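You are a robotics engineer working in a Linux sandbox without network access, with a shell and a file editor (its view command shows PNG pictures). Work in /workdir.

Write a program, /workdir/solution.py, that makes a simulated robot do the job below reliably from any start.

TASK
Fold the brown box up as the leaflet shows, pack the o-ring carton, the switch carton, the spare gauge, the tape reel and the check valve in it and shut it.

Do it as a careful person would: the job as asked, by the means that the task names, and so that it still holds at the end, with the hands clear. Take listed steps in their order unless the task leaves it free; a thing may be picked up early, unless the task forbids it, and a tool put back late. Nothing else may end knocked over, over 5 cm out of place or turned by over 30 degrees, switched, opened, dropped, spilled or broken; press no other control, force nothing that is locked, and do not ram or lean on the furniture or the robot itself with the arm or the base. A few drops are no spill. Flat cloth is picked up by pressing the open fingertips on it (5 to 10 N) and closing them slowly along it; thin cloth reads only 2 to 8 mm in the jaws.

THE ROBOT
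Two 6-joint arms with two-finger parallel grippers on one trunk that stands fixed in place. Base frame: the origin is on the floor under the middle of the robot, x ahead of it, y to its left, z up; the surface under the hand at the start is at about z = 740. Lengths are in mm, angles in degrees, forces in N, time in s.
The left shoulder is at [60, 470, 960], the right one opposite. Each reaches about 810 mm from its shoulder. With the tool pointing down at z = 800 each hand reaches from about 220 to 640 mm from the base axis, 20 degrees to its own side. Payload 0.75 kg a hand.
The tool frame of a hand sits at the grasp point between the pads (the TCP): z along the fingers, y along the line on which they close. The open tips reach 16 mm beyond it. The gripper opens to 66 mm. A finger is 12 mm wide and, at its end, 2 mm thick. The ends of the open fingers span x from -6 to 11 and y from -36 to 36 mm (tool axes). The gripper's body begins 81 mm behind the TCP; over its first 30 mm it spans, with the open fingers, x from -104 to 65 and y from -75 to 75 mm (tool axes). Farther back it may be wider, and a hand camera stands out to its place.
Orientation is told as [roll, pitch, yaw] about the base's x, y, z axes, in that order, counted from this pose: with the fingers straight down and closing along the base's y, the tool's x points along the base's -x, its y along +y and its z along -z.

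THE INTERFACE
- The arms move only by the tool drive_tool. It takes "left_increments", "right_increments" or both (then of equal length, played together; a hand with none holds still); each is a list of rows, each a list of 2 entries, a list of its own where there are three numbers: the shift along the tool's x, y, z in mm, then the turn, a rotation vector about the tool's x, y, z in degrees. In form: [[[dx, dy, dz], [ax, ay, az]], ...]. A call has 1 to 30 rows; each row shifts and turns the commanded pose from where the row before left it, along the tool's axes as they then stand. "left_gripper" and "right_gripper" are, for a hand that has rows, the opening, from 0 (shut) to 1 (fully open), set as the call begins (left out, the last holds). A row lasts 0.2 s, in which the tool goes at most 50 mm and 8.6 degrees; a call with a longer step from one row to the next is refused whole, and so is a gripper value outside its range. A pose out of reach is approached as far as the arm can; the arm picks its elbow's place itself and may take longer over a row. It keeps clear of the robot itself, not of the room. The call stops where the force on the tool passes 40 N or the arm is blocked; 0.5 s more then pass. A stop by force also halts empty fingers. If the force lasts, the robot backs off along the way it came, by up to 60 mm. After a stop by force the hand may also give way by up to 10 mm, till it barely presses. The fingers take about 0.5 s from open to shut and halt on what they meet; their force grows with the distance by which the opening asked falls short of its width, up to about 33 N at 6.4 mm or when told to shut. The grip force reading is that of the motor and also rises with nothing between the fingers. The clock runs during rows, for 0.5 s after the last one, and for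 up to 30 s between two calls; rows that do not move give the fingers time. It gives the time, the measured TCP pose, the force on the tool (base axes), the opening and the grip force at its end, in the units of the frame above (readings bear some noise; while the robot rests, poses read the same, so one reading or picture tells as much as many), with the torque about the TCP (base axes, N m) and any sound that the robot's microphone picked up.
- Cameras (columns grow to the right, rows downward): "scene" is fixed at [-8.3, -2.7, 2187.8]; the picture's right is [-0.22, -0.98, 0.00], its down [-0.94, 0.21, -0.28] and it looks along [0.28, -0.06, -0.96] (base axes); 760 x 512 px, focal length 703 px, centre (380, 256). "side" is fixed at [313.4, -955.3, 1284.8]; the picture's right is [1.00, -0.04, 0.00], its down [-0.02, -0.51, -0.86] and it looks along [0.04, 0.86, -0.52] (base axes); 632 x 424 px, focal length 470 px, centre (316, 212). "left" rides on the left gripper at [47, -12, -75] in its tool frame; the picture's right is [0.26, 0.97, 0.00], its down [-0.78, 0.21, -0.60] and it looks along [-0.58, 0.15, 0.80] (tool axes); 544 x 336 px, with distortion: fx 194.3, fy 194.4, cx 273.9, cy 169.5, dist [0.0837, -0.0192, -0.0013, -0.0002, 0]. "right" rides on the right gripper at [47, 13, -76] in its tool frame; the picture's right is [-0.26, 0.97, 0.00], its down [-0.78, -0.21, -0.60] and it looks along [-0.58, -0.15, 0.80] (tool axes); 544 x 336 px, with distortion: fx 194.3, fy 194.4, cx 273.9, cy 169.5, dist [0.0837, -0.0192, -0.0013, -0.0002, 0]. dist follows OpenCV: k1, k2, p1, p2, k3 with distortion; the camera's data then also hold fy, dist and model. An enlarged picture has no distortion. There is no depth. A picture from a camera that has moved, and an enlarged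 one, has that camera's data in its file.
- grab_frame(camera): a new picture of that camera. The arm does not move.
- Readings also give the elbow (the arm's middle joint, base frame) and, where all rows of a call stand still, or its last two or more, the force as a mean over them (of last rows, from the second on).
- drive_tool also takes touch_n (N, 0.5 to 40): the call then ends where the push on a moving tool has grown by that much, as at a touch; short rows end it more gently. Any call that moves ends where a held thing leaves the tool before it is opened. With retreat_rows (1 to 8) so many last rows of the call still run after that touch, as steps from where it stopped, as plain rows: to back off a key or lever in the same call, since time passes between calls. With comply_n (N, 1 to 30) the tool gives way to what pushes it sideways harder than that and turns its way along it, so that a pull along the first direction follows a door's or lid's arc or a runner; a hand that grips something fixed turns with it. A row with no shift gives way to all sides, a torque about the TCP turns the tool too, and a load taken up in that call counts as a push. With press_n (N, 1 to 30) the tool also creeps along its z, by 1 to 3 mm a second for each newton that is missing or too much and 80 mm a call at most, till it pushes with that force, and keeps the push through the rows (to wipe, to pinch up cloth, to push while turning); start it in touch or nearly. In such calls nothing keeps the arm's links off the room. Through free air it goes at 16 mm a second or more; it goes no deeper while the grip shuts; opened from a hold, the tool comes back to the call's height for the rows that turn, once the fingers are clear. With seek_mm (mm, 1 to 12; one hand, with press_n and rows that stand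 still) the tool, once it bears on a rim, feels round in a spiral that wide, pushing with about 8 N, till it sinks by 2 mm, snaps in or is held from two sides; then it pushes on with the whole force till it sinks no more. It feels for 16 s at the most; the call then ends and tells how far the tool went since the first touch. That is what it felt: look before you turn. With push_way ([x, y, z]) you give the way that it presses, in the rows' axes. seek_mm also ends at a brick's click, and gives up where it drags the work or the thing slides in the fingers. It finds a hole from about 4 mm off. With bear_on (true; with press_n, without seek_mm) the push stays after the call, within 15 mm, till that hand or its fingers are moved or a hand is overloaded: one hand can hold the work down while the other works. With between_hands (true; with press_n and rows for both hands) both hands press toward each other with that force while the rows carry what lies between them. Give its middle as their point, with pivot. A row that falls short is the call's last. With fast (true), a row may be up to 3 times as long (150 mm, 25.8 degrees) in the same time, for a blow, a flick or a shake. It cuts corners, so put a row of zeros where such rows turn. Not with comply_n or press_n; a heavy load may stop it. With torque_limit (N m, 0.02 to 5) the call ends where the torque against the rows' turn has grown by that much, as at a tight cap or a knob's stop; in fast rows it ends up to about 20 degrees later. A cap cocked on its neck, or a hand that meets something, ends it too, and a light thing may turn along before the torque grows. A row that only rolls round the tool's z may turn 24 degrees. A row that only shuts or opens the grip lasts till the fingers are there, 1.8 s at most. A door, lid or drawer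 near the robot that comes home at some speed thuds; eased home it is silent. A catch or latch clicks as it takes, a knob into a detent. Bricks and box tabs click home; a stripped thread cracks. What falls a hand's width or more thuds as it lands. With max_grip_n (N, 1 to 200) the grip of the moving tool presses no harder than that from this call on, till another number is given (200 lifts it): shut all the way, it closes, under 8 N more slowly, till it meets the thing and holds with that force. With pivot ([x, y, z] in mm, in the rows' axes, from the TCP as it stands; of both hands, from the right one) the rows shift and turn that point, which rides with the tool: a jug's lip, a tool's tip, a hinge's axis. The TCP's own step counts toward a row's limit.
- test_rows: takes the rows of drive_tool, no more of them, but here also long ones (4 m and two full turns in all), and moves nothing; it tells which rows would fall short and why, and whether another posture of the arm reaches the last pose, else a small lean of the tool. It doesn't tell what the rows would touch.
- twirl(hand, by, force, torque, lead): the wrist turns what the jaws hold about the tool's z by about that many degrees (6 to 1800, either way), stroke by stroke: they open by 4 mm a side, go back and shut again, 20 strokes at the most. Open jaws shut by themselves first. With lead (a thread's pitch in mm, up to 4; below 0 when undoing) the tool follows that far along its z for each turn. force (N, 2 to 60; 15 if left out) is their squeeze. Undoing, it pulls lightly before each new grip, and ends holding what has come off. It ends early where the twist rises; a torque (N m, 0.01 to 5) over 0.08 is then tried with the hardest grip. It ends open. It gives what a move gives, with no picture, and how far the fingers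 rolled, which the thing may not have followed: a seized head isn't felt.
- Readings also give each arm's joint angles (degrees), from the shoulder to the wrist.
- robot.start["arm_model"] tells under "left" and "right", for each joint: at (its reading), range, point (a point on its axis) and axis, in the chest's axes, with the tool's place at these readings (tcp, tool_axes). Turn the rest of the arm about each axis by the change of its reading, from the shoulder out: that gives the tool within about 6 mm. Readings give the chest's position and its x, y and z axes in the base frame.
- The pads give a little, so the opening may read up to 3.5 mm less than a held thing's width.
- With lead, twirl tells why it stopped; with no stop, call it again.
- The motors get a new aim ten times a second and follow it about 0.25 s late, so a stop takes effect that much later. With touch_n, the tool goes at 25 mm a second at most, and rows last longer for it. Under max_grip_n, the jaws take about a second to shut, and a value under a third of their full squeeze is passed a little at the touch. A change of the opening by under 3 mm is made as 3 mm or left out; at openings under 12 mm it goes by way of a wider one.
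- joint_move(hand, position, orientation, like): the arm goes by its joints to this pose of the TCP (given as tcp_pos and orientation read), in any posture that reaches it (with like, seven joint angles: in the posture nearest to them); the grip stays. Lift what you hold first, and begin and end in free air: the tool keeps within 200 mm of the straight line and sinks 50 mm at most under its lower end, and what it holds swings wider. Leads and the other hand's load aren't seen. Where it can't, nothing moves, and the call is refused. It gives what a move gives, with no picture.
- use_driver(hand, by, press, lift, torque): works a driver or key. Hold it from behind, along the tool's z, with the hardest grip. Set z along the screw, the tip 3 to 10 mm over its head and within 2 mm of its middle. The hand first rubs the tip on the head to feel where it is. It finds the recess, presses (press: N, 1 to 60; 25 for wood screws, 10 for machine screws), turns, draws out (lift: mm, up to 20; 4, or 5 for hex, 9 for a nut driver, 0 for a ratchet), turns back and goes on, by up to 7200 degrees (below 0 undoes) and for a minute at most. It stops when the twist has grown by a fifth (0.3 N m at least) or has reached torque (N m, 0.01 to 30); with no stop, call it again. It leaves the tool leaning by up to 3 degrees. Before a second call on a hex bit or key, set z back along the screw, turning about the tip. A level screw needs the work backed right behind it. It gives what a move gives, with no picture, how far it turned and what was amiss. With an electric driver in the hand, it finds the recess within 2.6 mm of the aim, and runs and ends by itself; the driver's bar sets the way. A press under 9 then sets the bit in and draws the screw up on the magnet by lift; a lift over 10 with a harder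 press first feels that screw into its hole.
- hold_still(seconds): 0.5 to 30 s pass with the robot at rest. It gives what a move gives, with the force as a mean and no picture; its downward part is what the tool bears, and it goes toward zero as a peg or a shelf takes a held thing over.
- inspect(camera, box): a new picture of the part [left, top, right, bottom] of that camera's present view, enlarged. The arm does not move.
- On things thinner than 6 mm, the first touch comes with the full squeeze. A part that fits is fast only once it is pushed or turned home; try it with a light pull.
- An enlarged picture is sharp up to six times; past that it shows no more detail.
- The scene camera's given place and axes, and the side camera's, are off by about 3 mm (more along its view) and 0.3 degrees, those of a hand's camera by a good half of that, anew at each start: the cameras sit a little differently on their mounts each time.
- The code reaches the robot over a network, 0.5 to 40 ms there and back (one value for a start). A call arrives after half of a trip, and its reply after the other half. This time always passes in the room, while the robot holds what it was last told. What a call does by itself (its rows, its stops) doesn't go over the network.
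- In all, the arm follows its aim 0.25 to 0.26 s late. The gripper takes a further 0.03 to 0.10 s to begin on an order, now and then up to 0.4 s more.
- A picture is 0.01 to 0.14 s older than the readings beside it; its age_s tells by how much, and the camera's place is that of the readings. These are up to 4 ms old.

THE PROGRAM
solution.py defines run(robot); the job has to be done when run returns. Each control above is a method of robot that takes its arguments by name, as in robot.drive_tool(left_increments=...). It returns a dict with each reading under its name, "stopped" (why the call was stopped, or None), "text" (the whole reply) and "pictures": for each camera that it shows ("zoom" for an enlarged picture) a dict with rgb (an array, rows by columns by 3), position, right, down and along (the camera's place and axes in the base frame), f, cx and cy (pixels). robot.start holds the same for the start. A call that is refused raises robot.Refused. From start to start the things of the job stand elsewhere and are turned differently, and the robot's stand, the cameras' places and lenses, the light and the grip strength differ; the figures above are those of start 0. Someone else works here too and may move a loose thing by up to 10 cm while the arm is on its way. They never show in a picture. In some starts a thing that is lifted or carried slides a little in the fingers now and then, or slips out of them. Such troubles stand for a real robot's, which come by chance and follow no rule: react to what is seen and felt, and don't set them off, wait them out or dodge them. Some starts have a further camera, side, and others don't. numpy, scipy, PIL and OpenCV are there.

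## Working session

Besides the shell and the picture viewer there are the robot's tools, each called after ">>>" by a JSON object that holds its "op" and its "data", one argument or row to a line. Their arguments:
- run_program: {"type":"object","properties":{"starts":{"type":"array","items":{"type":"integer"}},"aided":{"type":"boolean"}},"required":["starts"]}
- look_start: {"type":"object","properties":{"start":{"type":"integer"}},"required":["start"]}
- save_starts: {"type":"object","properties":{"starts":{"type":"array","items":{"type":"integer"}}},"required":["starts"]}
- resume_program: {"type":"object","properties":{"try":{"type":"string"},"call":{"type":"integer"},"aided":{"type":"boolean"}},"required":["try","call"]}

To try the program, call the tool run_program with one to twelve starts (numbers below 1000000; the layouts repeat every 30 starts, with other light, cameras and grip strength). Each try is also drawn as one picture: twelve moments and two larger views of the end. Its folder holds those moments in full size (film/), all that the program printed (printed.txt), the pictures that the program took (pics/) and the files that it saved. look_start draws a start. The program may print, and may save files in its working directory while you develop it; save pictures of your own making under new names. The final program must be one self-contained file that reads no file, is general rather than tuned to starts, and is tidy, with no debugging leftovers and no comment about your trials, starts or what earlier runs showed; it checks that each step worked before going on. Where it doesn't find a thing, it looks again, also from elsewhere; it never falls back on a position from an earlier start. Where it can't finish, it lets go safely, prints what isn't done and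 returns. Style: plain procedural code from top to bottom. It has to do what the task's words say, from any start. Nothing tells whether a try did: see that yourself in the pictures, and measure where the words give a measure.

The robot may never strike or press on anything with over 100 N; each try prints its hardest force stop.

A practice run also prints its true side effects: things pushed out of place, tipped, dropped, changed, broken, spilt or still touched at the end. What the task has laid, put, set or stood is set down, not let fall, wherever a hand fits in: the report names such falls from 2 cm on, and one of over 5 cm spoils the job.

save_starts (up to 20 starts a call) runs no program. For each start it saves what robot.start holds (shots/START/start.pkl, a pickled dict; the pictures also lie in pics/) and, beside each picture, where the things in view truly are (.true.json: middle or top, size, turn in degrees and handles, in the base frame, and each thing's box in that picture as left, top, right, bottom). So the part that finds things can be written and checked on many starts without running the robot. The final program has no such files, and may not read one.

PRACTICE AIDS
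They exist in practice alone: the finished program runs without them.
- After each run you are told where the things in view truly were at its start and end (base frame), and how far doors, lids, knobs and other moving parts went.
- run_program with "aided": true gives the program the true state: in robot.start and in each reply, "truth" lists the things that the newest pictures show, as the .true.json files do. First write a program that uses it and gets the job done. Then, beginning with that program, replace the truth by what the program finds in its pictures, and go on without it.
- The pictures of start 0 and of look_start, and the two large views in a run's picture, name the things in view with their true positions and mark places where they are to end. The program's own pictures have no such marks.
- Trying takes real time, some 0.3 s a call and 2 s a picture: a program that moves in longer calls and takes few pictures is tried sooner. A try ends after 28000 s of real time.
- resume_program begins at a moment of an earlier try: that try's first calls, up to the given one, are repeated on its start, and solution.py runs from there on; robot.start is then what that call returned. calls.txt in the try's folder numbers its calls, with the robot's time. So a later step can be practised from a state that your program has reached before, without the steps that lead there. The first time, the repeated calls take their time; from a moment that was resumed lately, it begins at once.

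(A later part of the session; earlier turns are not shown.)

>>> {"op": "run_program", "data": {
  "starts": [0,1,3,4,9,12,13,15,16,17,18,19],
  "aided": true
}}

```text
start 0: the program ran to its end; ended at 1076 s after 513 calls; force stops 0; side effects: none; picture: runs/069_start0/film.png
truly, at the start (base frame, mm): brown box middle [333.0, 23.0, 741.0], turned -176.0 degrees; o-ring carton middle [360.0, 293.0, 750.0], turned -36.0 degrees; brown box inside top [334.0, 21.0, 743.0], turned -176.0 degrees; switch carton middle [650.0, -234.0, 750.0], turned 8.0 degrees; spare gauge middle [391.0, -499.0, 751.0], turned -63.0 degrees; tape reel middle [291.0, 381.0, 748.0], turned -154.0 degrees; check valve middle [244.0, -366.0, 750.0], turned -82.0 degrees; brown box lid middle [349.0, -198.0, 741.0], turned to 0.0 degrees (shut 90.0, open 0.0); brown box back wall middle [342.0, -90.0, 741.0], turned to -0.0 degrees (shut 90.0, open 0.0); brown box right lid wing middle [232.0, -210.0, 741.0], turned to 0.0 degrees (shut 90.0, open 0.0); brown box right back ear middle [214.0, -98.0, 741.0], turned to 0.0 degrees (shut 90.0, open 0.0); brown box right side middle [206.0, 14.0, 741.0], turned to 0.0 degrees (shut 90.0, open 0.0); brown box front wall middle [325.0, 136.0, 741.0], turned to -0.0 degrees (shut 90.0, open 0.0); brown box right front ear middle [198.0, 126.0, 741.0], turned to -0.0 degrees (shut 90.0, open 0.0); brown box wall top middle [323.0, 166.0, 741.0], turned to -0.0 degrees (shut 90.0, open 0.0); brown box lid flap middle [357.0, -301.0, 741.0], turned to 0.0 degrees (shut 90.0, open 0.0)
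truly, at the end (base frame, mm): brown box middle [369.0, 63.0, 742.0], turned 174.0 degrees; o-ring carton middle [420.0, 419.0, 750.0], turned -8.0 degrees; brown box inside top [369.0, 61.0, 743.0], turned 174.0 degrees; switch carton middle [650.0, -234.0, 750.0], turned 8.0 degrees; spare gauge middle [391.0, -499.0, 751.0], turned -63.0 degrees; tape reel middle [291.0, 381.0, 748.0], turned -154.0 degrees; check valve middle [511.0, -441.0, 750.0], turned -176.0 degrees; brown box lid flap middle [337.0, -260.0, 742.0], turned to 0.1 degrees (shut 90.0, open 0.0); brown box inner wall middle [387.0, 234.0, 742.0], turned to -0.0 degrees (shut 90.0, open 0.0)
truly, parts that move: brown box lid turns from 90 (shut) to 0 (open) degrees: 0 at the start, -0.1 to 0.1 on the way, 0.1 at the end; brown box back wall turns from 90 (shut) to 0 (open) degrees: -0 at the start, -0.1 to 0.3 on the way, 0 at the end; brown box right lid wing turns from 90 (shut) to 0 (open) degrees: 0 at the start, 0 to 0.3 on the way, 0.2 at the end; brown box right back ear turns from 90 (shut) to 0 (open) degrees: 0 at the start, -0.1 to 0 on the way, -0.1 at the end; brown box right side turns from 90 (shut) to 0 (open) degrees: 0 at the start, 0 to 62.5 on the way, 31.9 at the end; brown box front wall turns from 90 (shut) to 0 (open) degrees: -0 at the start, -0.1 to 0.7 on the way, -0.1 at the end; brown box right front ear turns from 90 (shut) to 0 (open) degrees: -0 at the start, -0.1 to 0.1 on the way, -0.1 at the end; brown box wall top turns from 90 (shut) to 0 (open) degrees: -0 at the start, -0 to 0.4 on the way, 0.1 at the end
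FAILED raising the sides the side+ panel does not come off the table

start 1: the program ran to its end; ended at 1979 s after 918 calls; force stops 1, the hardest at 40 N; side effects: none; picture: runs/069_start1/film.png
truly, at the start (base frame, mm): brown box middle [456.0, 88.0, 741.0], turned -177.0 degrees; o-ring carton middle [403.0, 338.0, 750.0], turned -61.0 degrees; brown box inside top [456.0, 86.0, 743.0], turned -177.0 degrees; switch carton middle [512.0, -358.0, 750.0], turned -110.0 degrees; spare gauge middle [427.0, -325.0, 751.0], turned 41.0 degrees; tape reel middle [641.0, 404.0, 748.0], turned -18.0 degrees; check valve middle [335.0, -287.0, 750.0], turned -39.0 degrees; brown box right front ear middle [322.0, 193.0, 741.0], turned to -0.0 degrees (shut 90.0, open 0.0); brown box right side middle [328.0, 81.0, 741.0], turned to 0.0 degrees (shut 90.0, open 0.0); brown box front wall middle [450.0, 201.0, 741.0], turned to -0.0 degrees (shut 90.0, open 0.0); brown box wall top middle [449.0, 231.0, 741.0], turned to -0.0 degrees (shut 90.0, open 0.0); brown box inner wall middle [447.0, 260.0, 741.0], turned to -0.0 degrees (shut 90.0, open 0.0); brown box right back ear middle [334.0, -31.0, 741.0], turned to 0.0 degrees (shut 90.0, open 0.0); brown box back wall middle [462.0, -25.0, 741.0], turned to -0.0 degrees (shut 90.0, open 0.0); brown box right lid wing middle [351.0, -143.0, 741.0], turned to 0.0 degrees (shut 90.0, open 0.0); brown box left front ear middle [578.0, 207.0, 741.0], turned to -0.0 degrees (shut 90.0, open 0.0)
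truly, at the end (base frame, mm): brown box middle [382.0, 43.0, 741.0], turned 178.0 degrees; o-ring carton middle [345.0, 80.0, 753.0], turned 89.0 degrees; brown box inside top [382.0, 41.0, 743.0], turned 178.0 degrees; switch carton middle [374.0, 2.0, 753.0], turned -91.0 degrees; spare gauge middle [427.0, -7.0, 754.0], turned -5.0 degrees; tape reel middle [418.0, 81.0, 751.0], turned -109.0 degrees; check valve middle [330.0, 5.0, 753.0], turned 89.0 degrees
truly, parts that move: brown box right front ear turns from 90 (shut) to 0 (open) degrees: -0 at the start, -77.6 to 172 on the way, 89.6 at the end; brown box right side turns from 90 (shut) to 0 (open) degrees: 0 at the start, 0 to 160.9 on the way, 90.1 at the end; brown box front wall turns from 90 (shut) to 0 (open) degrees: -0 at the start, -0.3 to 90.8 on the way, 89.5 at the end; brown box wall top turns from 90 (shut) to 0 (open) degrees: -0 at the start, -1.2 to 97.8 on the way, 94.9 at the end; brown box inner wall turns from 90 (shut) to 0 (open) degrees: -0 at the start, -0 to 110.1 on the way, 84.3 at the end; brown box right back ear turns from 90 (shut) to 0 (open) degrees: 0 at the start, -77.5 to 172 on the way, 89.5 at the end; brown box back wall turns from 90 (shut) to 0 (open) degrees: -0 at the start, -0.2 to 90.6 on the way, 87.8 at the end; brown box right lid wing turns from 90 (shut) to 0 (open) degrees: 0 at the start, 0 to 172 on the way, 92 at the end
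END FE+=90 S+=90 front=90 rim=95 inner=84 BE+=90 back=88 W+=92 FE-=90 S-=90 BE-=90 flap=85 lid=94 W-=92

start 3: the program ran to its end; ended at 2441 s after 1141 calls; force stops 1, the hardest at 40 N; side effects: none; picture: runs/069_start3/film.png
truly, at the start (base frame, mm): brown box middle [438.0, 29.0, 741.0], turned 164.0 degrees; o-ring carton middle [306.0, 309.0, 750.0], turned -158.0 degrees; brown box inside top [438.0, 27.0, 743.0], turned 164.0 degrees; switch carton middle [652.0, -272.0, 750.0], turned -115.0 degrees; spare gauge middle [365.0, -387.0, 751.0], turned 84.0 degrees; tape reel middle [466.0, 343.0, 748.0], turned 149.0 degrees; check valve middle [530.0, -437.0, 750.0], turned 14.0 degrees; brown box right side middle [315.0, 65.0, 741.0], turned to 0.0 degrees (shut 90.0, open 0.0); brown box right front ear middle [347.0, 173.0, 741.0], turned to -0.0 degrees (shut 90.0, open 0.0); brown box front wall middle [470.0, 138.0, 741.0], turned to -0.0 degrees (shut 90.0, open 0.0); brown box wall top middle [478.0, 166.0, 741.0], turned to -0.0 degrees (shut 90.0, open 0.0); brown box right back ear middle [284.0, -43.0, 741.0], turned to 0.0 degrees (shut 90.0, open 0.0); brown box right lid wing middle [263.0, -154.0, 741.0], turned to 0.0 degrees (shut 90.0, open 0.0); brown box inner wall middle [486.0, 195.0, 741.0], turned to -0.0 degrees (shut 90.0, open 0.0); brown box lid middle [376.0, -183.0, 741.0], turned to 0.0 degrees (shut 90.0, open 0.0); brown box back wall middle [407.0, -80.0, 741.0], turned to -0.0 degrees (shut 90.0, open 0.0)
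truly, at the end (base frame, mm): brown box middle [382.0, -52.0, 741.0], turned -180.0 degrees; o-ring carton middle [344.0, -13.0, 753.0], turned 89.0 degrees; brown box inside top [382.0, -54.0, 743.0], turned -180.0 degrees; switch carton middle [378.0, -105.0, 753.0], turned -90.0 degrees; spare gauge middle [428.0, -105.0, 754.0], turned 0.0 degrees; tape reel middle [418.0, -8.0, 751.0], turned -128.0 degrees; check valve middle [327.0, -98.0, 753.0], turned 90.0 degrees
truly, parts that move: brown box right side turns from 90 (shut) to 0 (open) degrees: 0 at the start, 0 to 161.1 on the way, 91 at the end; brown box right front ear turns from 90 (shut) to 0 (open) degrees: -0 at the start, -78.4 to 172 on the way, 89.6 at the end; brown box front wall turns from 90 (shut) to 0 (open) degrees: -0 at the start, -0.3 to 91 on the way, 89.5 at the end; brown box wall top turns from 90 (shut) to 0 (open) degrees: -0 at the start, -0.4 to 98 on the way, 94.2 at the end; brown box right back ear turns from 90 (shut) to 0 (open) degrees: 0 at the start, -78.4 to 172 on the way, 89.4 at the end; brown box right lid wing turns from 90 (shut) to 0 (open) degrees: 0 at the start, 0 to 172 on the way, 96.8 at the end; brown box inner wall turns from 90 (shut) to 0 (open) degrees: -0 at the start, -0 to 109.6 on the way, 85 at the end; brown box lid turns from 90 (shut) to 0 (open) degrees: 0 at the start, -0.9 to 91.2 on the way, 63.3 at the end
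FAILED shutting the lid the lid does not stay shut

start 4: the program ran to its end; ended at 1934 s after 905 calls; force stops 1, the hardest at 40 N; side effects: none; picture: runs/069_start4/film.png
truly, at the start (base frame, mm): brown box middle [456.0, -91.0, 741.0], turned 13.0 degrees; o-ring carton middle [393.0, 314.0, 750.0], turned 174.0 degrees; brown box inside top [455.0, -90.0, 743.0], turned 13.0 degrees; switch carton middle [631.0, -283.0, 750.0], turned -103.0 degrees; spare gauge middle [431.0, -486.0, 751.0], turned -89.0 degrees; tape reel middle [401.0, 428.0, 748.0], turned -18.0 degrees; check valve middle [556.0, -348.0, 750.0], turned 71.0 degrees; brown box wall top middle [487.0, -231.0, 741.0], turned to -0.0 degrees (shut 90.0, open 0.0); brown box inner wall middle [493.0, -260.0, 741.0], turned to -0.0 degrees (shut 90.0, open 0.0); brown box front wall middle [480.0, -202.0, 741.0], turned to -0.0 degrees (shut 90.0, open 0.0); brown box left front ear middle [355.0, -229.0, 741.0], turned to -0.0 degrees (shut 90.0, open 0.0); brown box left lid wing middle [292.0, 102.0, 741.0], turned to 0.0 degrees (shut 90.0, open 0.0); brown box lid middle [407.0, 125.0, 741.0], turned to 0.0 degrees (shut 90.0, open 0.0); brown box left back ear middle [306.0, -10.0, 741.0], turned to 0.0 degrees (shut 90.0, open 0.0); brown box back wall middle [431.0, 19.0, 741.0], turned to -0.0 degrees (shut 90.0, open 0.0); brown box left side middle [330.0, -119.0, 741.0], turned to 0.0 degrees (shut 90.0, open 0.0)
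truly, at the end (base frame, mm): brown box middle [376.0, -34.0, 741.0], turned 0.0 degrees; o-ring carton middle [413.0, 8.0, 753.0], turned -90.0 degrees; brown box inside top [376.0, -32.0, 743.0], turned 0.0 degrees; switch carton middle [383.0, -68.0, 753.0], turned -91.0 degrees; spare gauge middle [327.0, -72.0, 754.0], turned -177.0 degrees; tape reel middle [340.0, 15.0, 751.0], turned -108.0 degrees; check valve middle [429.0, -65.0, 753.0], turned -89.0 degrees
truly, parts that move: brown box wall top turns from 90 (shut) to 0 (open) degrees: -0 at the start, -1.5 to 97.1 on the way, 94.9 at the end; brown box inner wall turns from 90 (shut) to 0 (open) degrees: -0 at the start, -0 to 108.7 on the way, 84.3 at the end; brown box front wall turns from 90 (shut) to 0 (open) degrees: -0 at the start, -0.5 to 90.8 on the way, 89.5 at the end; brown box left front ear turns from 90 (shut) to 0 (open) degrees: -0 at the start, -78.1 to 172 on the way, 89.6 at the end; brown box left lid wing turns from 90 (shut) to 0 (open) degrees: 0 at the start, 0 to 172 on the way, 97.7 at the end; brown box lid turns from 90 (shut) to 0 (open) degrees: 0 at the start, -3 to 94.6 on the way, 94.5 at the end; brown box left back ear turns from 90 (shut) to 0 (open) degrees: 0 at the start, -78.1 to 172 on the way, 89.5 at the end; brown box back wall turns from 90 (shut) to 0 (open) degrees: -0 at the start, -0.2 to 90.6 on the way, 87.8 at the end
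END rim=95 inner=84 front=90 FE-=90 W-=98 lid=94 BE-=90 back=88 S-=90 flap=85 W+=92 BE+=90 S+=90 FE+=90

start 9: the program ran to its end; ended at 1987 s after 938 calls; force stops 0; side effects: none; picture: runs/069_start9/film.png
truly, at the start (base frame, mm): brown box middle [455.0, 93.0, 741.0], turned -174.0 degrees; o-ring carton middle [475.0, 353.0, 750.0], turned 171.0 degrees; brown box inside top [455.0, 91.0, 743.0], turned -174.0 degrees; switch carton middle [387.0, -437.0, 750.0], turned -147.0 degrees; spare gauge middle [469.0, -393.0, 751.0], turned -13.0 degrees; tape reel middle [580.0, 349.0, 748.0], turned 136.0 degrees; check valve middle [364.0, -351.0, 750.0], turned 31.0 degrees; brown box right lid wing middle [359.0, -142.0, 741.0], turned to 0.0 degrees (shut 90.0, open 0.0); brown box right back ear middle [338.0, -32.0, 741.0], turned to 0.0 degrees (shut 90.0, open 0.0); brown box lid middle [476.0, -128.0, 741.0], turned to 0.0 degrees (shut 90.0, open 0.0); brown box right side middle [327.0, 80.0, 741.0], turned to 0.0 degrees (shut 90.0, open 0.0); brown box right front ear middle [317.0, 192.0, 741.0], turned to -0.0 degrees (shut 90.0, open 0.0); brown box back wall middle [466.0, -20.0, 741.0], turned to -0.0 degrees (shut 90.0, open 0.0); brown box lid flap middle [486.0, -231.0, 741.0], turned to 0.0 degrees (shut 90.0, open 0.0); brown box front wall middle [444.0, 205.0, 741.0], turned to -0.0 degrees (shut 90.0, open 0.0); brown box wall top middle [441.0, 235.0, 741.0], turned to -0.0 degrees (shut 90.0, open 0.0)
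truly, at the end (base frame, mm): brown box middle [382.0, 46.0, 741.0], turned -180.0 degrees; o-ring carton middle [344.0, 76.0, 753.0], turned 89.0 degrees; brown box inside top [382.0, 44.0, 743.0], turned -180.0 degrees; switch carton middle [377.0, 4.0, 753.0], turned 90.0 degrees; spare gauge middle [427.0, -3.0, 754.0], turned -3.0 degrees; tape reel middle [417.0, 84.0, 751.0], turned -128.0 degrees; check valve middle [331.0, 11.0, 753.0], turned 90.0 degrees
truly, parts that move: brown box right lid wing turns from 90 (shut) to 0 (open) degrees: 0 at the start, 0 to 172 on the way, 98.1 at the end; brown box right back ear turns from 90 (shut) to 0 (open) degrees: 0 at the start, -78.8 to 172 on the way, 89.5 at the end; brown box lid turns from 90 (shut) to 0 (open) degrees: 0 at the start, -0.7 to 94.6 on the way, 94.5 at the end; brown box right side turns from 90 (shut) to 0 (open) degrees: 0 at the start, 0 to 161.2 on the way, 90.1 at the end; brown box right front ear turns from 90 (shut) to 0 (open) degrees: -0 at the start, -78.8 to 172 on the way, 89.6 at the end; brown box back wall turns from 90 (shut) to 0 (open) degrees: -0 at the start, -0.2 to 90.6 on the way, 87.8 at the end; brown box lid flap turns from 90 (shut) to 0 (open) degrees: 0 at the start, 0 to 133.4 on the way, 85.2 at the end; brown box front wall turns from 90 (shut) to 0 (open) degrees: -0 at the start, -0.3 to 90.8 on the way, 89.5 at the end
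END W+=98 BE+=90 lid=94 S+=90 FE+=90 back=88 flap=85 front=90 rim=95 inner=84 FE-=90 S-=90 BE-=90 W-=91

start 12: the program ran to its end; ended at 2089 s after 977 calls; force stops 0; side effects: none; picture: runs/069_start12/film.png
truly, at the start (base frame, mm): brown box middle [495.0, 30.0, 741.0], turned 170.0 degrees; o-ring carton middle [350.0, 401.0, 750.0], turned 172.0 degrees; brown box inside top [495.0, 29.0, 743.0], turned 170.0 degrees; switch carton middle [598.0, -351.0, 750.0], turned -37.0 degrees; spare gauge middle [474.0, -434.0, 751.0], turned -38.0 degrees; tape reel middle [613.0, 315.0, 748.0], turned 31.0 degrees; check valve middle [344.0, -350.0, 750.0], turned -15.0 degrees; brown box right front ear middle [389.0, 164.0, 741.0], turned to -0.0 degrees (shut 90.0, open 0.0); brown box right side middle [369.0, 53.0, 741.0], turned to 0.0 degrees (shut 90.0, open 0.0); brown box front wall middle [515.0, 142.0, 741.0], turned to -0.0 degrees (shut 90.0, open 0.0); brown box wall top middle [520.0, 171.0, 741.0], turned to -0.0 degrees (shut 90.0, open 0.0); brown box right lid wing middle [340.0, -170.0, 741.0], turned to 0.0 degrees (shut 90.0, open 0.0); brown box inner wall middle [525.0, 200.0, 741.0], turned to -0.0 degrees (shut 90.0, open 0.0); brown box lid middle [456.0, -187.0, 741.0], turned to 0.0 degrees (shut 90.0, open 0.0); brown box lid flap middle [438.0, -289.0, 741.0], turned to 0.0 degrees (shut 90.0, open 0.0); brown box right back ear middle [349.0, -58.0, 741.0], turned to 0.0 degrees (shut 90.0, open 0.0)
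truly, at the end (base frame, mm): brown box middle [383.0, 41.0, 741.0], turned 180.0 degrees; o-ring carton middle [345.0, 75.0, 753.0], turned 90.0 degrees; brown box inside top [383.0, 40.0, 743.0], turned 180.0 degrees; switch carton middle [378.0, -3.0, 753.0], turned 90.0 degrees; spare gauge middle [427.0, -5.0, 754.0], turned -2.0 degrees; tape reel middle [418.0, 80.0, 751.0], turned 114.0 degrees; check valve middle [332.0, 5.0, 753.0], turned 90.0 degrees
truly, parts that move: brown box right front ear turns from 90 (shut) to 0 (open) degrees: -0 at the start, -76.7 to 172 on the way, 89.6 at the end; brown box right side turns from 90 (shut) to 0 (open) degrees: 0 at the start, 0 to 160.7 on the way, 89.9 at the end; brown box front wall turns from 90 (shut) to 0 (open) degrees: -0 at the start, -0.7 to 90.9 on the way, 89.5 at the end; brown box wall top turns from 90 (shut) to 0 (open) degrees: -0 at the start, -1.5 to 97 on the way, 94.9 at the end; brown box right lid wing turns from 90 (shut) to 0 (open) degrees: 0 at the start, 0 to 172 on the way, 97.3 at the end; brown box inner wall turns from 90 (shut) to 0 (open) degrees: -0 at the start, -0 to 109.8 on the way, 84.3 at the end; brown box lid turns from 90 (shut) to 0 (open) degrees: 0 at the start, -0.7 to 94.6 on the way, 94.5 at the end; brown box lid flap turns from 90 (shut) to 0 (open) degrees: 0 at the start, 0 to 134.5 on the way, 85.2 at the end
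END FE+=90 S+=90 front=90 rim=95 W+=97 inner=84 lid=94 flap=85 BE+=90 FE-=90 back=88 S-=90 W-=97 BE-=90

start 13: the program ran to its end; ended at 1828 s after 845 calls; force stops 0; side effects: none; picture: runs/069_start13/film.png
truly, at the start (base frame, mm): brown box middle [369.0, 112.0, 741.0], turned 176.0 degrees; o-ring carton middle [516.0, 391.0, 750.0], turned 110.0 degrees; brown box inside top [369.0, 110.0, 743.0], turned 176.0 degrees; switch carton middle [407.0, -316.0, 750.0], turned -80.0 degrees; spare gauge middle [224.0, -210.0, 751.0], turned 139.0 degrees; tape reel middle [424.0, 425.0, 748.0], turned 162.0 degrees; check valve middle [380.0, -427.0, 750.0], turned 49.0 degrees; brown box front wall middle [376.0, 225.0, 741.0], turned to -0.0 degrees (shut 90.0, open 0.0); brown box wall top middle [378.0, 255.0, 741.0], turned to -0.0 degrees (shut 90.0, open 0.0); brown box inner wall middle [380.0, 284.0, 741.0], turned to -0.0 degrees (shut 90.0, open 0.0); brown box lid middle [355.0, -109.0, 741.0], turned to 0.0 degrees (shut 90.0, open 0.0); brown box right front ear middle [248.0, 232.0, 741.0], turned to -0.0 degrees (shut 90.0, open 0.0); brown box lid flap middle [348.0, -212.0, 741.0], turned to 0.0 degrees (shut 90.0, open 0.0); brown box right lid wing middle [237.0, -105.0, 741.0], turned to 0.0 degrees (shut 90.0, open 0.0); brown box left front ear middle [504.0, 216.0, 741.0], turned to -0.0 degrees (shut 90.0, open 0.0); brown box back wall middle [362.0, -1.0, 741.0], turned to -0.0 degrees (shut 90.0, open 0.0)
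truly, at the end (base frame, mm): brown box middle [381.0, 40.0, 741.0], turned 180.0 degrees; o-ring carton middle [343.0, 75.0, 753.0], turned 90.0 degrees; brown box inside top [381.0, 38.0, 743.0], turned 180.0 degrees; switch carton middle [376.0, -3.0, 753.0], turned 90.0 degrees; spare gauge middle [425.0, -7.0, 754.0], turned -3.0 degrees; tape reel middle [419.0, 77.0, 751.0], turned -104.0 degrees; check valve middle [328.0, 1.0, 753.0], turned 90.0 degrees
truly, parts that move: brown box front wall turns from 90 (shut) to 0 (open) degrees: -0 at the start, -0.4 to 90.8 on the way, 89.5 at the end; brown box wall top turns from 90 (shut) to 0 (open) degrees: -0 at the start, -1.2 to 97.6 on the way, 94.9 at the end; brown box inner wall turns from 90 (shut) to 0 (open) degrees: -0 at the start, -0 to 111.4 on the way, 84.3 at the end; brown box lid turns from 90 (shut) to 0 (open) degrees: 0 at the start, -1 to 94.6 on the way, 94.5 at the end; brown box right front ear turns from 90 (shut) to 0 (open) degrees: -0 at the start, -77.7 to 172 on the way, 89.6 at the end; brown box lid flap turns from 90 (shut) to 0 (open) degrees: 0 at the start, 0 to 132.3 on the way, 85.2 at the end; brown box right lid wing turns from 90 (shut) to 0 (open) degrees: 0 at the start, 0 to 172 on the way, 98 at the end; brown box left front ear turns from 90 (shut) to 0 (open) degrees: -0 at the start, -76.4 to 172 on the way, 89.6 at the end
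END front=90 rim=95 inner=84 lid=94 FE+=90 flap=85 W+=98 FE-=90 back=88 S+=90 S-=90 BE+=90 BE-=90 W-=92

start 15: the program ran to its end; ended at 2143 s after 978 calls; force stops 0; side effects: none; picture: runs/069_start15/film.png
truly, at the start (base frame, mm): brown box middle [436.0, 50.0, 741.0], turned -164.0 degrees; o-ring carton middle [418.0, 339.0, 750.0], turned -26.0 degrees; brown box inside top [437.0, 48.0, 743.0], turned -164.0 degrees; switch carton middle [499.0, -368.0, 750.0], turned -102.0 degrees; spare gauge middle [678.0, -350.0, 751.0], turned 139.0 degrees; tape reel middle [594.0, 458.0, 748.0], turned 134.0 degrees; check valve middle [396.0, -369.0, 750.0], turned -95.0 degrees; brown box right front ear middle [282.0, 122.0, 741.0], turned to -0.0 degrees (shut 90.0, open 0.0); brown box front wall middle [405.0, 159.0, 741.0], turned to -0.0 degrees (shut 90.0, open 0.0); brown box right side middle [313.0, 14.0, 741.0], turned to 0.0 degrees (shut 90.0, open 0.0); brown box wall top middle [396.0, 187.0, 741.0], turned to -0.0 degrees (shut 90.0, open 0.0); brown box inner wall middle [388.0, 216.0, 741.0], turned to -0.0 degrees (shut 90.0, open 0.0); brown box right back ear middle [345.0, -94.0, 741.0], turned to 0.0 degrees (shut 90.0, open 0.0); brown box right lid wing middle [387.0, -199.0, 741.0], turned to 0.0 degrees (shut 90.0, open 0.0); brown box left front ear middle [528.0, 194.0, 741.0], turned to -0.0 degrees (shut 90.0, open 0.0); brown box back wall middle [468.0, -59.0, 741.0], turned to -0.0 degrees (shut 90.0, open 0.0)
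truly, at the end (base frame, mm): brown box middle [384.0, 41.0, 741.0], turned 178.0 degrees; o-ring carton middle [347.0, 74.0, 753.0], turned 89.0 degrees; brown box inside top [384.0, 39.0, 743.0], turned 178.0 degrees; switch carton middle [375.0, 2.0, 753.0], turned -91.0 degrees; spare gauge middle [426.0, -10.0, 754.0], turned -17.0 degrees; tape reel middle [420.0, 76.0, 751.0], turned -137.0 degrees; check valve middle [329.0, 3.0, 753.0], turned 88.0 degrees
truly, parts that move: brown box right front ear turns from 90 (shut) to 0 (open) degrees: -0 at the start, -76.9 to 172 on the way, 89.6 at the end; brown box front wall turns from 90 (shut) to 0 (open) degrees: -0 at the start, -0.8 to 90.9 on the way, 89.5 at the end; brown box right side turns from 90 (shut) to 0 (open) degrees: 0 at the start, 0 to 160.7 on the way, 89.9 at the end; brown box wall top turns from 90 (shut) to 0 (open) degrees: -0 at the start, -1.5 to 97.2 on the way, 94.9 at the end; brown box inner wall turns from 90 (shut) to 0 (open) degrees: -0 at the start, -0 to 110.2 on the way, 84.3 at the end; brown box right back ear turns from 90 (shut) to 0 (open) degrees: 0 at the start, -76.8 to 172 on the way, 89.5 at the end; brown box right lid wing turns from 90 (shut) to 0 (open) degrees: 0 at the start, 0 to 172 on the way, 98.1 at the end; brown box left front ear turns from 90 (shut) to 0 (open) degrees: -0 at the start, -53.3 to 172 on the way, 89.6 at the end
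END FE+=90 front=90 S+=90 rim=95 inner=84 BE+=90 W+=98 FE-=90 back=88 S-=90 BE-=90 lid=94 flap=85 W-=88

start 16: the program ran to its end; ended at 2464 s after 1147 calls; force stops 1, the hardest at 40 N; side effects: none; picture: runs/069_start16/film.png
truly, at the start (base frame, mm): brown box middle [432.0, 35.0, 741.0], turned -172.0 degrees; o-ring carton middle [339.0, 341.0, 750.0], turned 13.0 degrees; brown box inside top [432.0, 33.0, 743.0], turned -172.0 degrees; switch carton middle [340.0, -332.0, 750.0], turned 62.0 degrees; spare gauge middle [685.0, -246.0, 751.0], turned -37.0 degrees; tape reel middle [454.0, 391.0, 748.0], turned -179.0 degrees; check valve middle [429.0, -425.0, 750.0], turned 33.0 degrees; brown box right front ear middle [289.0, 128.0, 741.0], turned to -0.0 degrees (shut 90.0, open 0.0); brown box front wall middle [415.0, 147.0, 741.0], turned to -0.0 degrees (shut 90.0, open 0.0); brown box wall top middle [411.0, 177.0, 741.0], turned to -0.0 degrees (shut 90.0, open 0.0); brown box inner wall middle [407.0, 206.0, 741.0], turned to -0.0 degrees (shut 90.0, open 0.0); brown box right side middle [305.0, 17.0, 741.0], turned to 0.0 degrees (shut 90.0, open 0.0); brown box lid flap middle [479.0, -286.0, 741.0], turned to 0.0 degrees (shut 90.0, open 0.0); brown box right lid wing middle [348.0, -204.0, 741.0], turned to 0.0 degrees (shut 90.0, open 0.0); brown box lid middle [464.0, -184.0, 741.0], turned to 0.0 degrees (shut 90.0, open 0.0); brown box left front ear middle [542.0, 165.0, 741.0], turned to -0.0 degrees (shut 90.0, open 0.0)
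truly, at the end (base frame, mm): brown box middle [380.0, -51.0, 741.0], turned -179.0 degrees; o-ring carton middle [338.0, -14.0, 753.0], turned 91.0 degrees; brown box inside top [380.0, -53.0, 743.0], turned -179.0 degrees; switch carton middle [374.0, -104.0, 753.0], turned -89.0 degrees; spare gauge middle [428.0, -103.0, 754.0], turned 1.0 degrees; tape reel middle [415.0, -9.0, 751.0], turned -87.0 degrees; check valve middle [329.0, -100.0, 753.0], turned -88.0 degrees
truly, parts that move: brown box right front ear turns from 90 (shut) to 0 (open) degrees: -0 at the start, -76.5 to 172 on the way, 89.6 at the end; brown box front wall turns from 90 (shut) to 0 (open) degrees: -0 at the start, -0.2 to 90.8 on the way, 89.5 at the end; brown box wall top turns from 90 (shut) to 0 (open) degrees: -0 at the start, -0 to 97.4 on the way, 94.8 at the end; brown box inner wall turns from 90 (shut) to 0 (open) degrees: -0 at the start, -0 to 109.5 on the way, 84.4 at the end; brown box right side turns from 90 (shut) to 0 (open) degrees: 0 at the start, 0 to 160.6 on the way, 89.8 at the end; brown box lid flap turns from 90 (shut) to 0 (open) degrees: 0 at the start, -4.8 to 130.7 on the way, 17.1 at the end; brown box right lid wing turns from 90 (shut) to 0 (open) degrees: 0 at the start, 0 to 172 on the way, 96.7 at the end; brown box lid turns from 90 (shut) to 0 (open) degrees: 0 at the start, -0.9 to 90.9 on the way, 63.7 at the end
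FAILED shutting the lid the lid does not stay shut

start 17: the program ran to its end; ended at 2176 s after 1007 calls; force stops 1, the hardest at 40 N; side effects: none; picture: runs/069_start17/film.png
truly, at the start (base frame, mm): brown box middle [480.0, 164.0, 741.0], turned 179.0 degrees; o-ring carton middle [484.0, 454.0, 750.0], turned -102.0 degrees; brown box inside top [480.0, 162.0, 743.0], turned 179.0 degrees; switch carton middle [330.0, -224.0, 750.0], turned 94.0 degrees; spare gauge middle [416.0, -424.0, 751.0], turned 128.0 degrees; tape reel middle [566.0, 473.0, 748.0], turned -101.0 degrees; check valve middle [666.0, -177.0, 750.0], turned -5.0 degrees; brown box right lid wing middle [356.0, -57.0, 741.0], turned to 0.0 degrees (shut 90.0, open 0.0); brown box right back ear middle [349.0, 55.0, 741.0], turned to 0.0 degrees (shut 90.0, open 0.0); brown box wall top middle [484.0, 307.0, 741.0], turned to -0.0 degrees (shut 90.0, open 0.0); brown box inner wall middle [484.0, 337.0, 741.0], turned to -0.0 degrees (shut 90.0, open 0.0); brown box right front ear middle [355.0, 280.0, 741.0], turned to -0.0 degrees (shut 90.0, open 0.0); brown box front wall middle [483.0, 277.0, 741.0], turned to -0.0 degrees (shut 90.0, open 0.0); brown box lid middle [474.0, -57.0, 741.0], turned to 0.0 degrees (shut 90.0, open 0.0); brown box right side middle [352.0, 167.0, 741.0], turned to 0.0 degrees (shut 90.0, open 0.0); brown box lid flap middle [471.0, -161.0, 741.0], turned to 0.0 degrees (shut 90.0, open 0.0)
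truly, at the end (base frame, mm): brown box middle [378.0, 38.0, 741.0], turned 180.0 degrees; o-ring carton middle [338.0, 68.0, 753.0], turned 90.0 degrees; brown box inside top [378.0, 36.0, 743.0], turned 180.0 degrees; switch carton middle [369.0, -1.0, 753.0], turned -90.0 degrees; spare gauge middle [422.0, -12.0, 754.0], turned -1.0 degrees; tape reel middle [411.0, 72.0, 751.0], turned -11.0 degrees; check valve middle [322.0, -3.0, 753.0], turned -91.0 degrees
truly, parts that move: brown box right lid wing turns from 90 (shut) to 0 (open) degrees: 0 at the start, 0 to 172 on the way, 97.6 at the end; brown box right back ear turns from 90 (shut) to 0 (open) degrees: 0 at the start, -76.4 to 172 on the way, 89.5 at the end; brown box wall top turns from 90 (shut) to 0 (open) degrees: -0 at the start, -2.6 to 97.2 on the way, 94.8 at the end; brown box inner wall turns from 90 (shut) to 0 (open) degrees: -0 at the start, -0.1 to 109.7 on the way, 84.4 at the end; brown box right front ear turns from 90 (shut) to 0 (open) degrees: -0 at the start, -76.5 to 172 on the way, 89.6 at the end; brown box front wall turns from 90 (shut) to 0 (open) degrees: -0 at the start, -0.9 to 90.9 on the way, 89.5 at the end; brown box lid turns from 90 (shut) to 0 (open) degrees: 0 at the start, -0.8 to 94.6 on the way, 94.5 at the end; brown box right side turns from 90 (shut) to 0 (open) degrees: 0 at the start, 0 to 160.6 on the way, 89.9 at the end
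END W+=98 BE+=90 rim=95 inner=84 FE+=90 front=90 lid=94 S+=90 flap=85 FE-=90 back=88 S-=90 BE-=90 W-=92

start 18: the program ran to its end; ended at 1961 s after 912 calls; force stops 0; side effects: none; picture: runs/069_start18/film.png
truly, at the start (base frame, mm): brown box middle [385.0, 21.0, 741.0], turned -160.0 degrees; o-ring carton middle [392.0, 438.0, 750.0], turned -21.0 degrees; brown box inside top [386.0, 19.0, 743.0], turned -160.0 degrees; switch carton middle [293.0, -360.0, 750.0], turned -111.0 degrees; spare gauge middle [458.0, -373.0, 751.0], turned 125.0 degrees; tape reel middle [360.0, 308.0, 748.0], turned 153.0 degrees; check valve middle [633.0, -291.0, 750.0], turned 135.0 degrees; brown box wall top middle [336.0, 155.0, 741.0], turned to -0.0 degrees (shut 90.0, open 0.0); brown box inner wall middle [326.0, 183.0, 741.0], turned to -0.0 degrees (shut 90.0, open 0.0); brown box front wall middle [346.0, 127.0, 741.0], turned to -0.0 degrees (shut 90.0, open 0.0); brown box right back ear middle [304.0, -129.0, 741.0], turned to 0.0 degrees (shut 90.0, open 0.0); brown box right front ear middle [226.0, 82.0, 741.0], turned to -0.0 degrees (shut 90.0, open 0.0); brown box right lid wing middle [353.0, -231.0, 741.0], turned to 0.0 degrees (shut 90.0, open 0.0); brown box left front ear middle [466.0, 171.0, 741.0], turned to -0.0 degrees (shut 90.0, open 0.0); brown box back wall middle [425.0, -85.0, 741.0], turned to -0.0 degrees (shut 90.0, open 0.0); brown box right side middle [265.0, -24.0, 741.0], turned to 0.0 degrees (shut 90.0, open 0.0)
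truly, at the end (base frame, mm): brown box middle [377.0, 41.0, 741.0], turned -180.0 degrees; o-ring carton middle [340.0, 72.0, 753.0], turned 90.0 degrees; brown box inside top [377.0, 40.0, 743.0], turned -180.0 degrees; switch carton middle [373.0, -2.0, 753.0], turned 91.0 degrees; spare gauge middle [424.0, -7.0, 754.0], turned -2.0 degrees; tape reel middle [413.0, 77.0, 751.0], turned -122.0 degrees; check valve middle [328.0, 3.0, 753.0], turned 90.0 degrees
truly, parts that move: brown box wall top turns from 90 (shut) to 0 (open) degrees: -0 at the start, -0.2 to 97.5 on the way, 94.9 at the end; brown box inner wall turns from 90 (shut) to 0 (open) degrees: -0 at the start, -0 to 109.6 on the way, 84.3 at the end; brown box front wall turns from 90 (shut) to 0 (open) degrees: -0 at the start, -0.2 to 90.8 on the way, 89.5 at the end; brown box right back ear turns from 90 (shut) to 0 (open) degrees: 0 at the start, -78.2 to 172 on the way, 89.5 at the end; brown box right front ear turns from 90 (shut) to 0 (open) degrees: -0 at the start, -78.2 to 172 on the way, 89.6 at the end; brown box right lid wing turns from 90 (shut) to 0 (open) degrees: 0 at the start, 0 to 172 on the way, 97.4 at the end; brown box left front ear turns from 90 (shut) to 0 (open) degrees: -0 at the start, -76.4 to 172 on the way, 89.6 at the end; brown box back wall turns from 90 (shut) to 0 (open) degrees: -0 at the start, -0.2 to 90.6 on the way, 87.8 at the end
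END rim=95 inner=84 front=90 BE+=90 FE+=90 W+=97 FE-=90 back=88 S+=90 flap=85 S-=90 BE-=90 lid=94 W-=92

start 19: the program ran to its end; ended at 2054 s after 951 calls; force stops 0; side effects: none; picture: runs/069_start19/film.png
truly, at the start (base frame, mm): brown box middle [397.0, 45.0, 741.0], turned 150.0 degrees; o-ring carton middle [300.0, 287.0, 750.0], turned 127.0 degrees; brown box inside top [397.0, 43.0, 743.0], turned 150.0 degrees; switch carton middle [441.0, -430.0, 750.0], turned 69.0 degrees; spare gauge middle [561.0, -368.0, 751.0], turned -111.0 degrees; tape reel middle [439.0, 315.0, 748.0], turned -9.0 degrees; check valve middle [291.0, -377.0, 750.0], turned -168.0 degrees; brown box left lid wing middle [386.0, -209.0, 741.0], turned to 0.0 degrees (shut 90.0, open 0.0); brown box right side middle [287.0, 109.0, 741.0], turned to 0.0 degrees (shut 90.0, open 0.0); brown box right front ear middle [344.0, 207.0, 741.0], turned to -0.0 degrees (shut 90.0, open 0.0); brown box front wall middle [455.0, 143.0, 741.0], turned to -0.0 degrees (shut 90.0, open 0.0); brown box left back ear middle [451.0, -117.0, 741.0], turned to 0.0 degrees (shut 90.0, open 0.0); brown box right back ear middle [230.0, 12.0, 741.0], turned to 0.0 degrees (shut 90.0, open 0.0); brown box wall top middle [470.0, 168.0, 741.0], turned to -0.0 degrees (shut 90.0, open 0.0); brown box back wall middle [340.0, -53.0, 741.0], turned to -0.0 degrees (shut 90.0, open 0.0); brown box lid middle [286.0, -146.0, 741.0], turned to 0.0 degrees (shut 90.0, open 0.0)
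truly, at the end (base frame, mm): brown box middle [379.0, 40.0, 741.0], turned 180.0 degrees; o-ring carton middle [339.0, 69.0, 753.0], turned 90.0 degrees; brown box inside top [379.0, 38.0, 743.0], turned 180.0 degrees; switch carton middle [373.0, -3.0, 753.0], turned 90.0 degrees; spare gauge middle [424.0, -8.0, 754.0], turned -3.0 degrees; tape reel middle [416.0, 74.0, 751.0], turned 74.0 degrees; check valve middle [328.0, 2.0, 753.0], turned -90.0 degrees
truly, parts that move: brown box left lid wing turns from 90 (shut) to 0 (open) degrees: 0 at the start, 0 to 172 on the way, 92.8 at the end; brown box right side turns from 90 (shut) to 0 (open) degrees: 0 at the start, 0 to 161.5 on the way, 90.6 at the end; brown box right front ear turns from 90 (shut) to 0 (open) degrees: -0 at the start, -78.9 to 172 on the way, 89.6 at the end; brown box front wall turns from 90 (shut) to 0 (open) degrees: -0 at the start, -0.9 to 90.9 on the way, 89.5 at the end; brown box left back ear turns from 90 (shut) to 0 (open) degrees: 0 at the start, -75.7 to 172 on the way, 89.5 at the end; brown box right back ear turns from 90 (shut) to 0 (open) degrees: 0 at the start, -78.8 to 172 on the way, 89.5 at the end; brown box wall top turns from 90 (shut) to 0 (open) degrees: -0 at the start, -1.5 to 97.9 on the way, 94.9 at the end; brown box back wall turns from 90 (shut) to 0 (open) degrees: -0 at the start, -0.2 to 90.6 on the way, 87.8 at the end
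END W-=93 S+=91 FE+=90 front=90 BE-=90 BE+=90 rim=95 back=88 lid=94 inner=84 FE-=90 S-=90 W+=97 flap=85
```

```bash
cd /workdir; grep -vE "^    r|close|cover|^things|^shut|^eased|lack" runs/069_start0/log.txt | cut -c1-170 | head -70
```

```text
look01 s 323 [] err [-3.9 -3.2 -0.2] 
look02 llllllrrrrrr   err [12.3  0.2  0.4] 
#### done finding the blank t=74 real 136 
== saved s0 at call 37
carry o-ring carton 0.3 left (0, 0, 0, 0) [430.  420.   -7.7]
  seen 0.89 [0.2 1.8] 0
gripped l d [-0.6  2.1 -1.8] rot [ 0.1  0.4 -0.2] F [ 0.2 -0.3  2.6] w 38.7 15.4 |  box [ 333.   23.  741. -176.]
over l d [-0.1 -0.2 -1.8] rot [-0.1  0.1  0. ] F [-2.1  0.5  0.4] w 38.7 15.4 | 
down l d [-2.4  0.2 -0.9] rot [-0.   0.3  0.2] F [-0.5  0.1  0.8] w 38.7 15.2 | 
carry check valve 1.23 right (180, -10, 0, 0) [ 520.  -440.   183.7]
  seen 0.8 [ 0.2 -2.8] -2
gripped r d [ 2.2 -0.7  0. ] rot [-0.   0.1 -0.8] F [-1.2 -0.   0.7] w 23.4 15.7 | 
over r d [-1.4 -0.8  0. ] rot [-0.2  0.5 -0.1] F [-3.7  0.1  0.3] w 23.4 15.4 | 
down r d [0.3 0.2 2.6] rot [ 0.1 -0.4 -0.2] F [-1.1 -0.5  8. ] w 23.4 14.9 | 
drag [408.  90. 180.] {'left': ('left', 0, -110, 0, 15, 0), 'right': ('right', 0, 265, -40, 15, -90)}
look03 s 467 [] err [11.8  0.2  0.1] 
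pinch side+ 0.0 left [0, 0, -1]
look04 l 204 [-0.   0.1 -0.1  0.3  0.2 -0.2] err [10.5  1.2  0. ] 
    slid 1.2
PINCHED side+ 10(9) l d [ 1.6  0.3 -0.8] rot [ 0.  -0.3 -0. ] F [ 2.4 -3.4 -1.4] w 66.0 0.0 | S+=9 box [416.  90. 741. 179.]
look05 s 449 [] err [11.1  0.6 -0. ] 
pinch side+ 0.04 left [0, 0, 1]
look06 l 88 [-0.   0.   0.  -0.2  0.   0.1] err [10.6  0.3 -0. ] 
    slid 8.4
PINCHED side+ 16(27) l d [ 0.9 -0.9  0.8] rot [-0.1 -0.   0.1] F [ 2.4 -3.1 -1.2] w 65.7 0.1 |  box [434.  91. 742. 178.]
look07 s 360 [] err [11.3  0.3  0.6] S+=16(27)
drag [405. 110. 180.] {'left': ('left', 0, -110, 20, 15, 0), 'right': ('right', 0, 265, 0, 15, -90)}
look08 s 364 [] err [11.7  0.5 -0.2] S+=16(27)
pinch side- 1.21 left [-70, 0, 1]
look09 l 166 [ 0. -0. -0. -0.  0.  0.] err [11.5  0.7 -0.2] S+=16(27)
    slid 8.1
PINCHED side- 0(0) l d [ 0.2 -1.9  0.8] rot [-0.1 -0.  -0.1] F [-5.5  2.8  0.2] w 66.0 0.1 | 
look10 s 369 [] err [11.3  0.4  0.7] S+=16(27)
pinch side- 1.18 left [-70, 0, 1]
look11 l 171 [ 0.   0.  -0.   0.   0.   0.1] err [11.   0.9  0.8] S+=16(27)
    slid -0.3
PINCHED side- 0(0) l d [0.1 0.3 0.5] rot [ 0.   0.1 -0.4] F [-5.   2.9  0.4] w 66.0 0.1 | 
look12 s 365 [] err [11.6  0.2  0.3] S+=16(27)
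pinch side- 1.07 left [-70, 0, 1]
look13 l 170 [ 0.  0. -0. -0.  0.  0.] err [11.3  0.5  0.4] S+=16(27)
    slid 15.0
PINCHED side- 0(5) l d [-0.7  1.1  0.7] rot [-0.1 -0.2  0. ] F [-4.8  3.   1. ] w 66.0 0.1 | 
look14 s 367 [] err [11.9  0.6 -0.1] S+=16(27) S-=0(5)
pinch side- 0.94 left [-70, 0, 1]
look15 l 168 [-0.   0.  -0.   0.  -0.1 -0.1] err [11.5  0.7 -0. ] S+=16(27)
    slid 15.0
PINCHED side- 16(21) l d [-0.1 -0.1  0.9] rot [-0.2 -0.2 -0. ] F [-4.8  2.7  0.6] w 65.7 0.0 | 
look16 s 381 [] err [11.8  0.5  0.6] S+=16(26) S-=16(21)
bend side- 1.35 left [0, -14, 1] ('right', 60, 60, 20, 45, 90)
look17 l 122 [-0. -0. -0.  0.  0. -0.] err [11.7  0.5  0.6] S+=16(26)
    b60 true 62 ahead 3.8 high -1.2
    b90 true 89 ahead 0.8 high -0.7
    b110 true 107 ahead -0.7 high 0.3
    b125 true 122 ahead -0.2 high 0.7
    b140 true 134 ahead -1.9 high 2.6
    b155 true 140 ahead -5.8 high 6.9
    b166 true 142 ahead -8.8 high 11.0
press -4.4 l d [ 8.7 -3.2 11. ] rot [-1.  -1.4 -0.2] F [ 3.2 -1.1 14.8] w 66.0 0.9 | FE-=-16 S-=142 BE-=-16 box [361.  96. 741. 178.]
press -11.4 l d [ 7.8 -2.6  9.2] rot [-0.3 -2.  -1.4] F [ 4.  -3.6 16.4] w 66.0 1.0 | FE-=-24 S-=145 BE-=-24
press -18.4 l d [ 6.5 -1.8  7.1] rot [ 0.3 -2.4 -2.4] F [ 4.2 -5.1 20.2] w 66.0 0.9 | FE-=-35 S-=149 BE-=-35
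press -25.4 l d [ 3.  -0.9  0.9] rot [ 1.3 -2.6 -3.7] F [ 5.3 -7.9 20.9] w 66.0 0.4 | FE-=-76 S-=160 BE-=-76
look18 s 292 [] err [11.8  0.5 -0.1] S+=16(26) FE-=0(-37) BE-=0(-37)
look19 ss 519 [] err [11.9  0.3  0. ] S+=16(26)
bend side+ 1.89 left [35, 7, -1] ('right', -60, 60, 40, 25, 0)
look20 l 98 [ 0.  -0.1  0.   0.1  0.   0.1] err [12.2  0.2 -0. ] S+=22(26)
  !! left hand out of reach, approached as far as the arm can: row 8 (row 8: the arm would meet the robot's body; short by 3.0 mm and 0.0 degrees)
bend was stopped: a pose is out of reach
look21 s 363 [] err [12.   0.1 -0. ] S+=16(26)
look22 ss 616 [] err [11.7 -0.  -0.1] 
drag [408.  90. 180.] {'left': ('left', 0, -110, 0, 15, 0), 'right': ('right', 0, 265, -20, 15, 0)}
```

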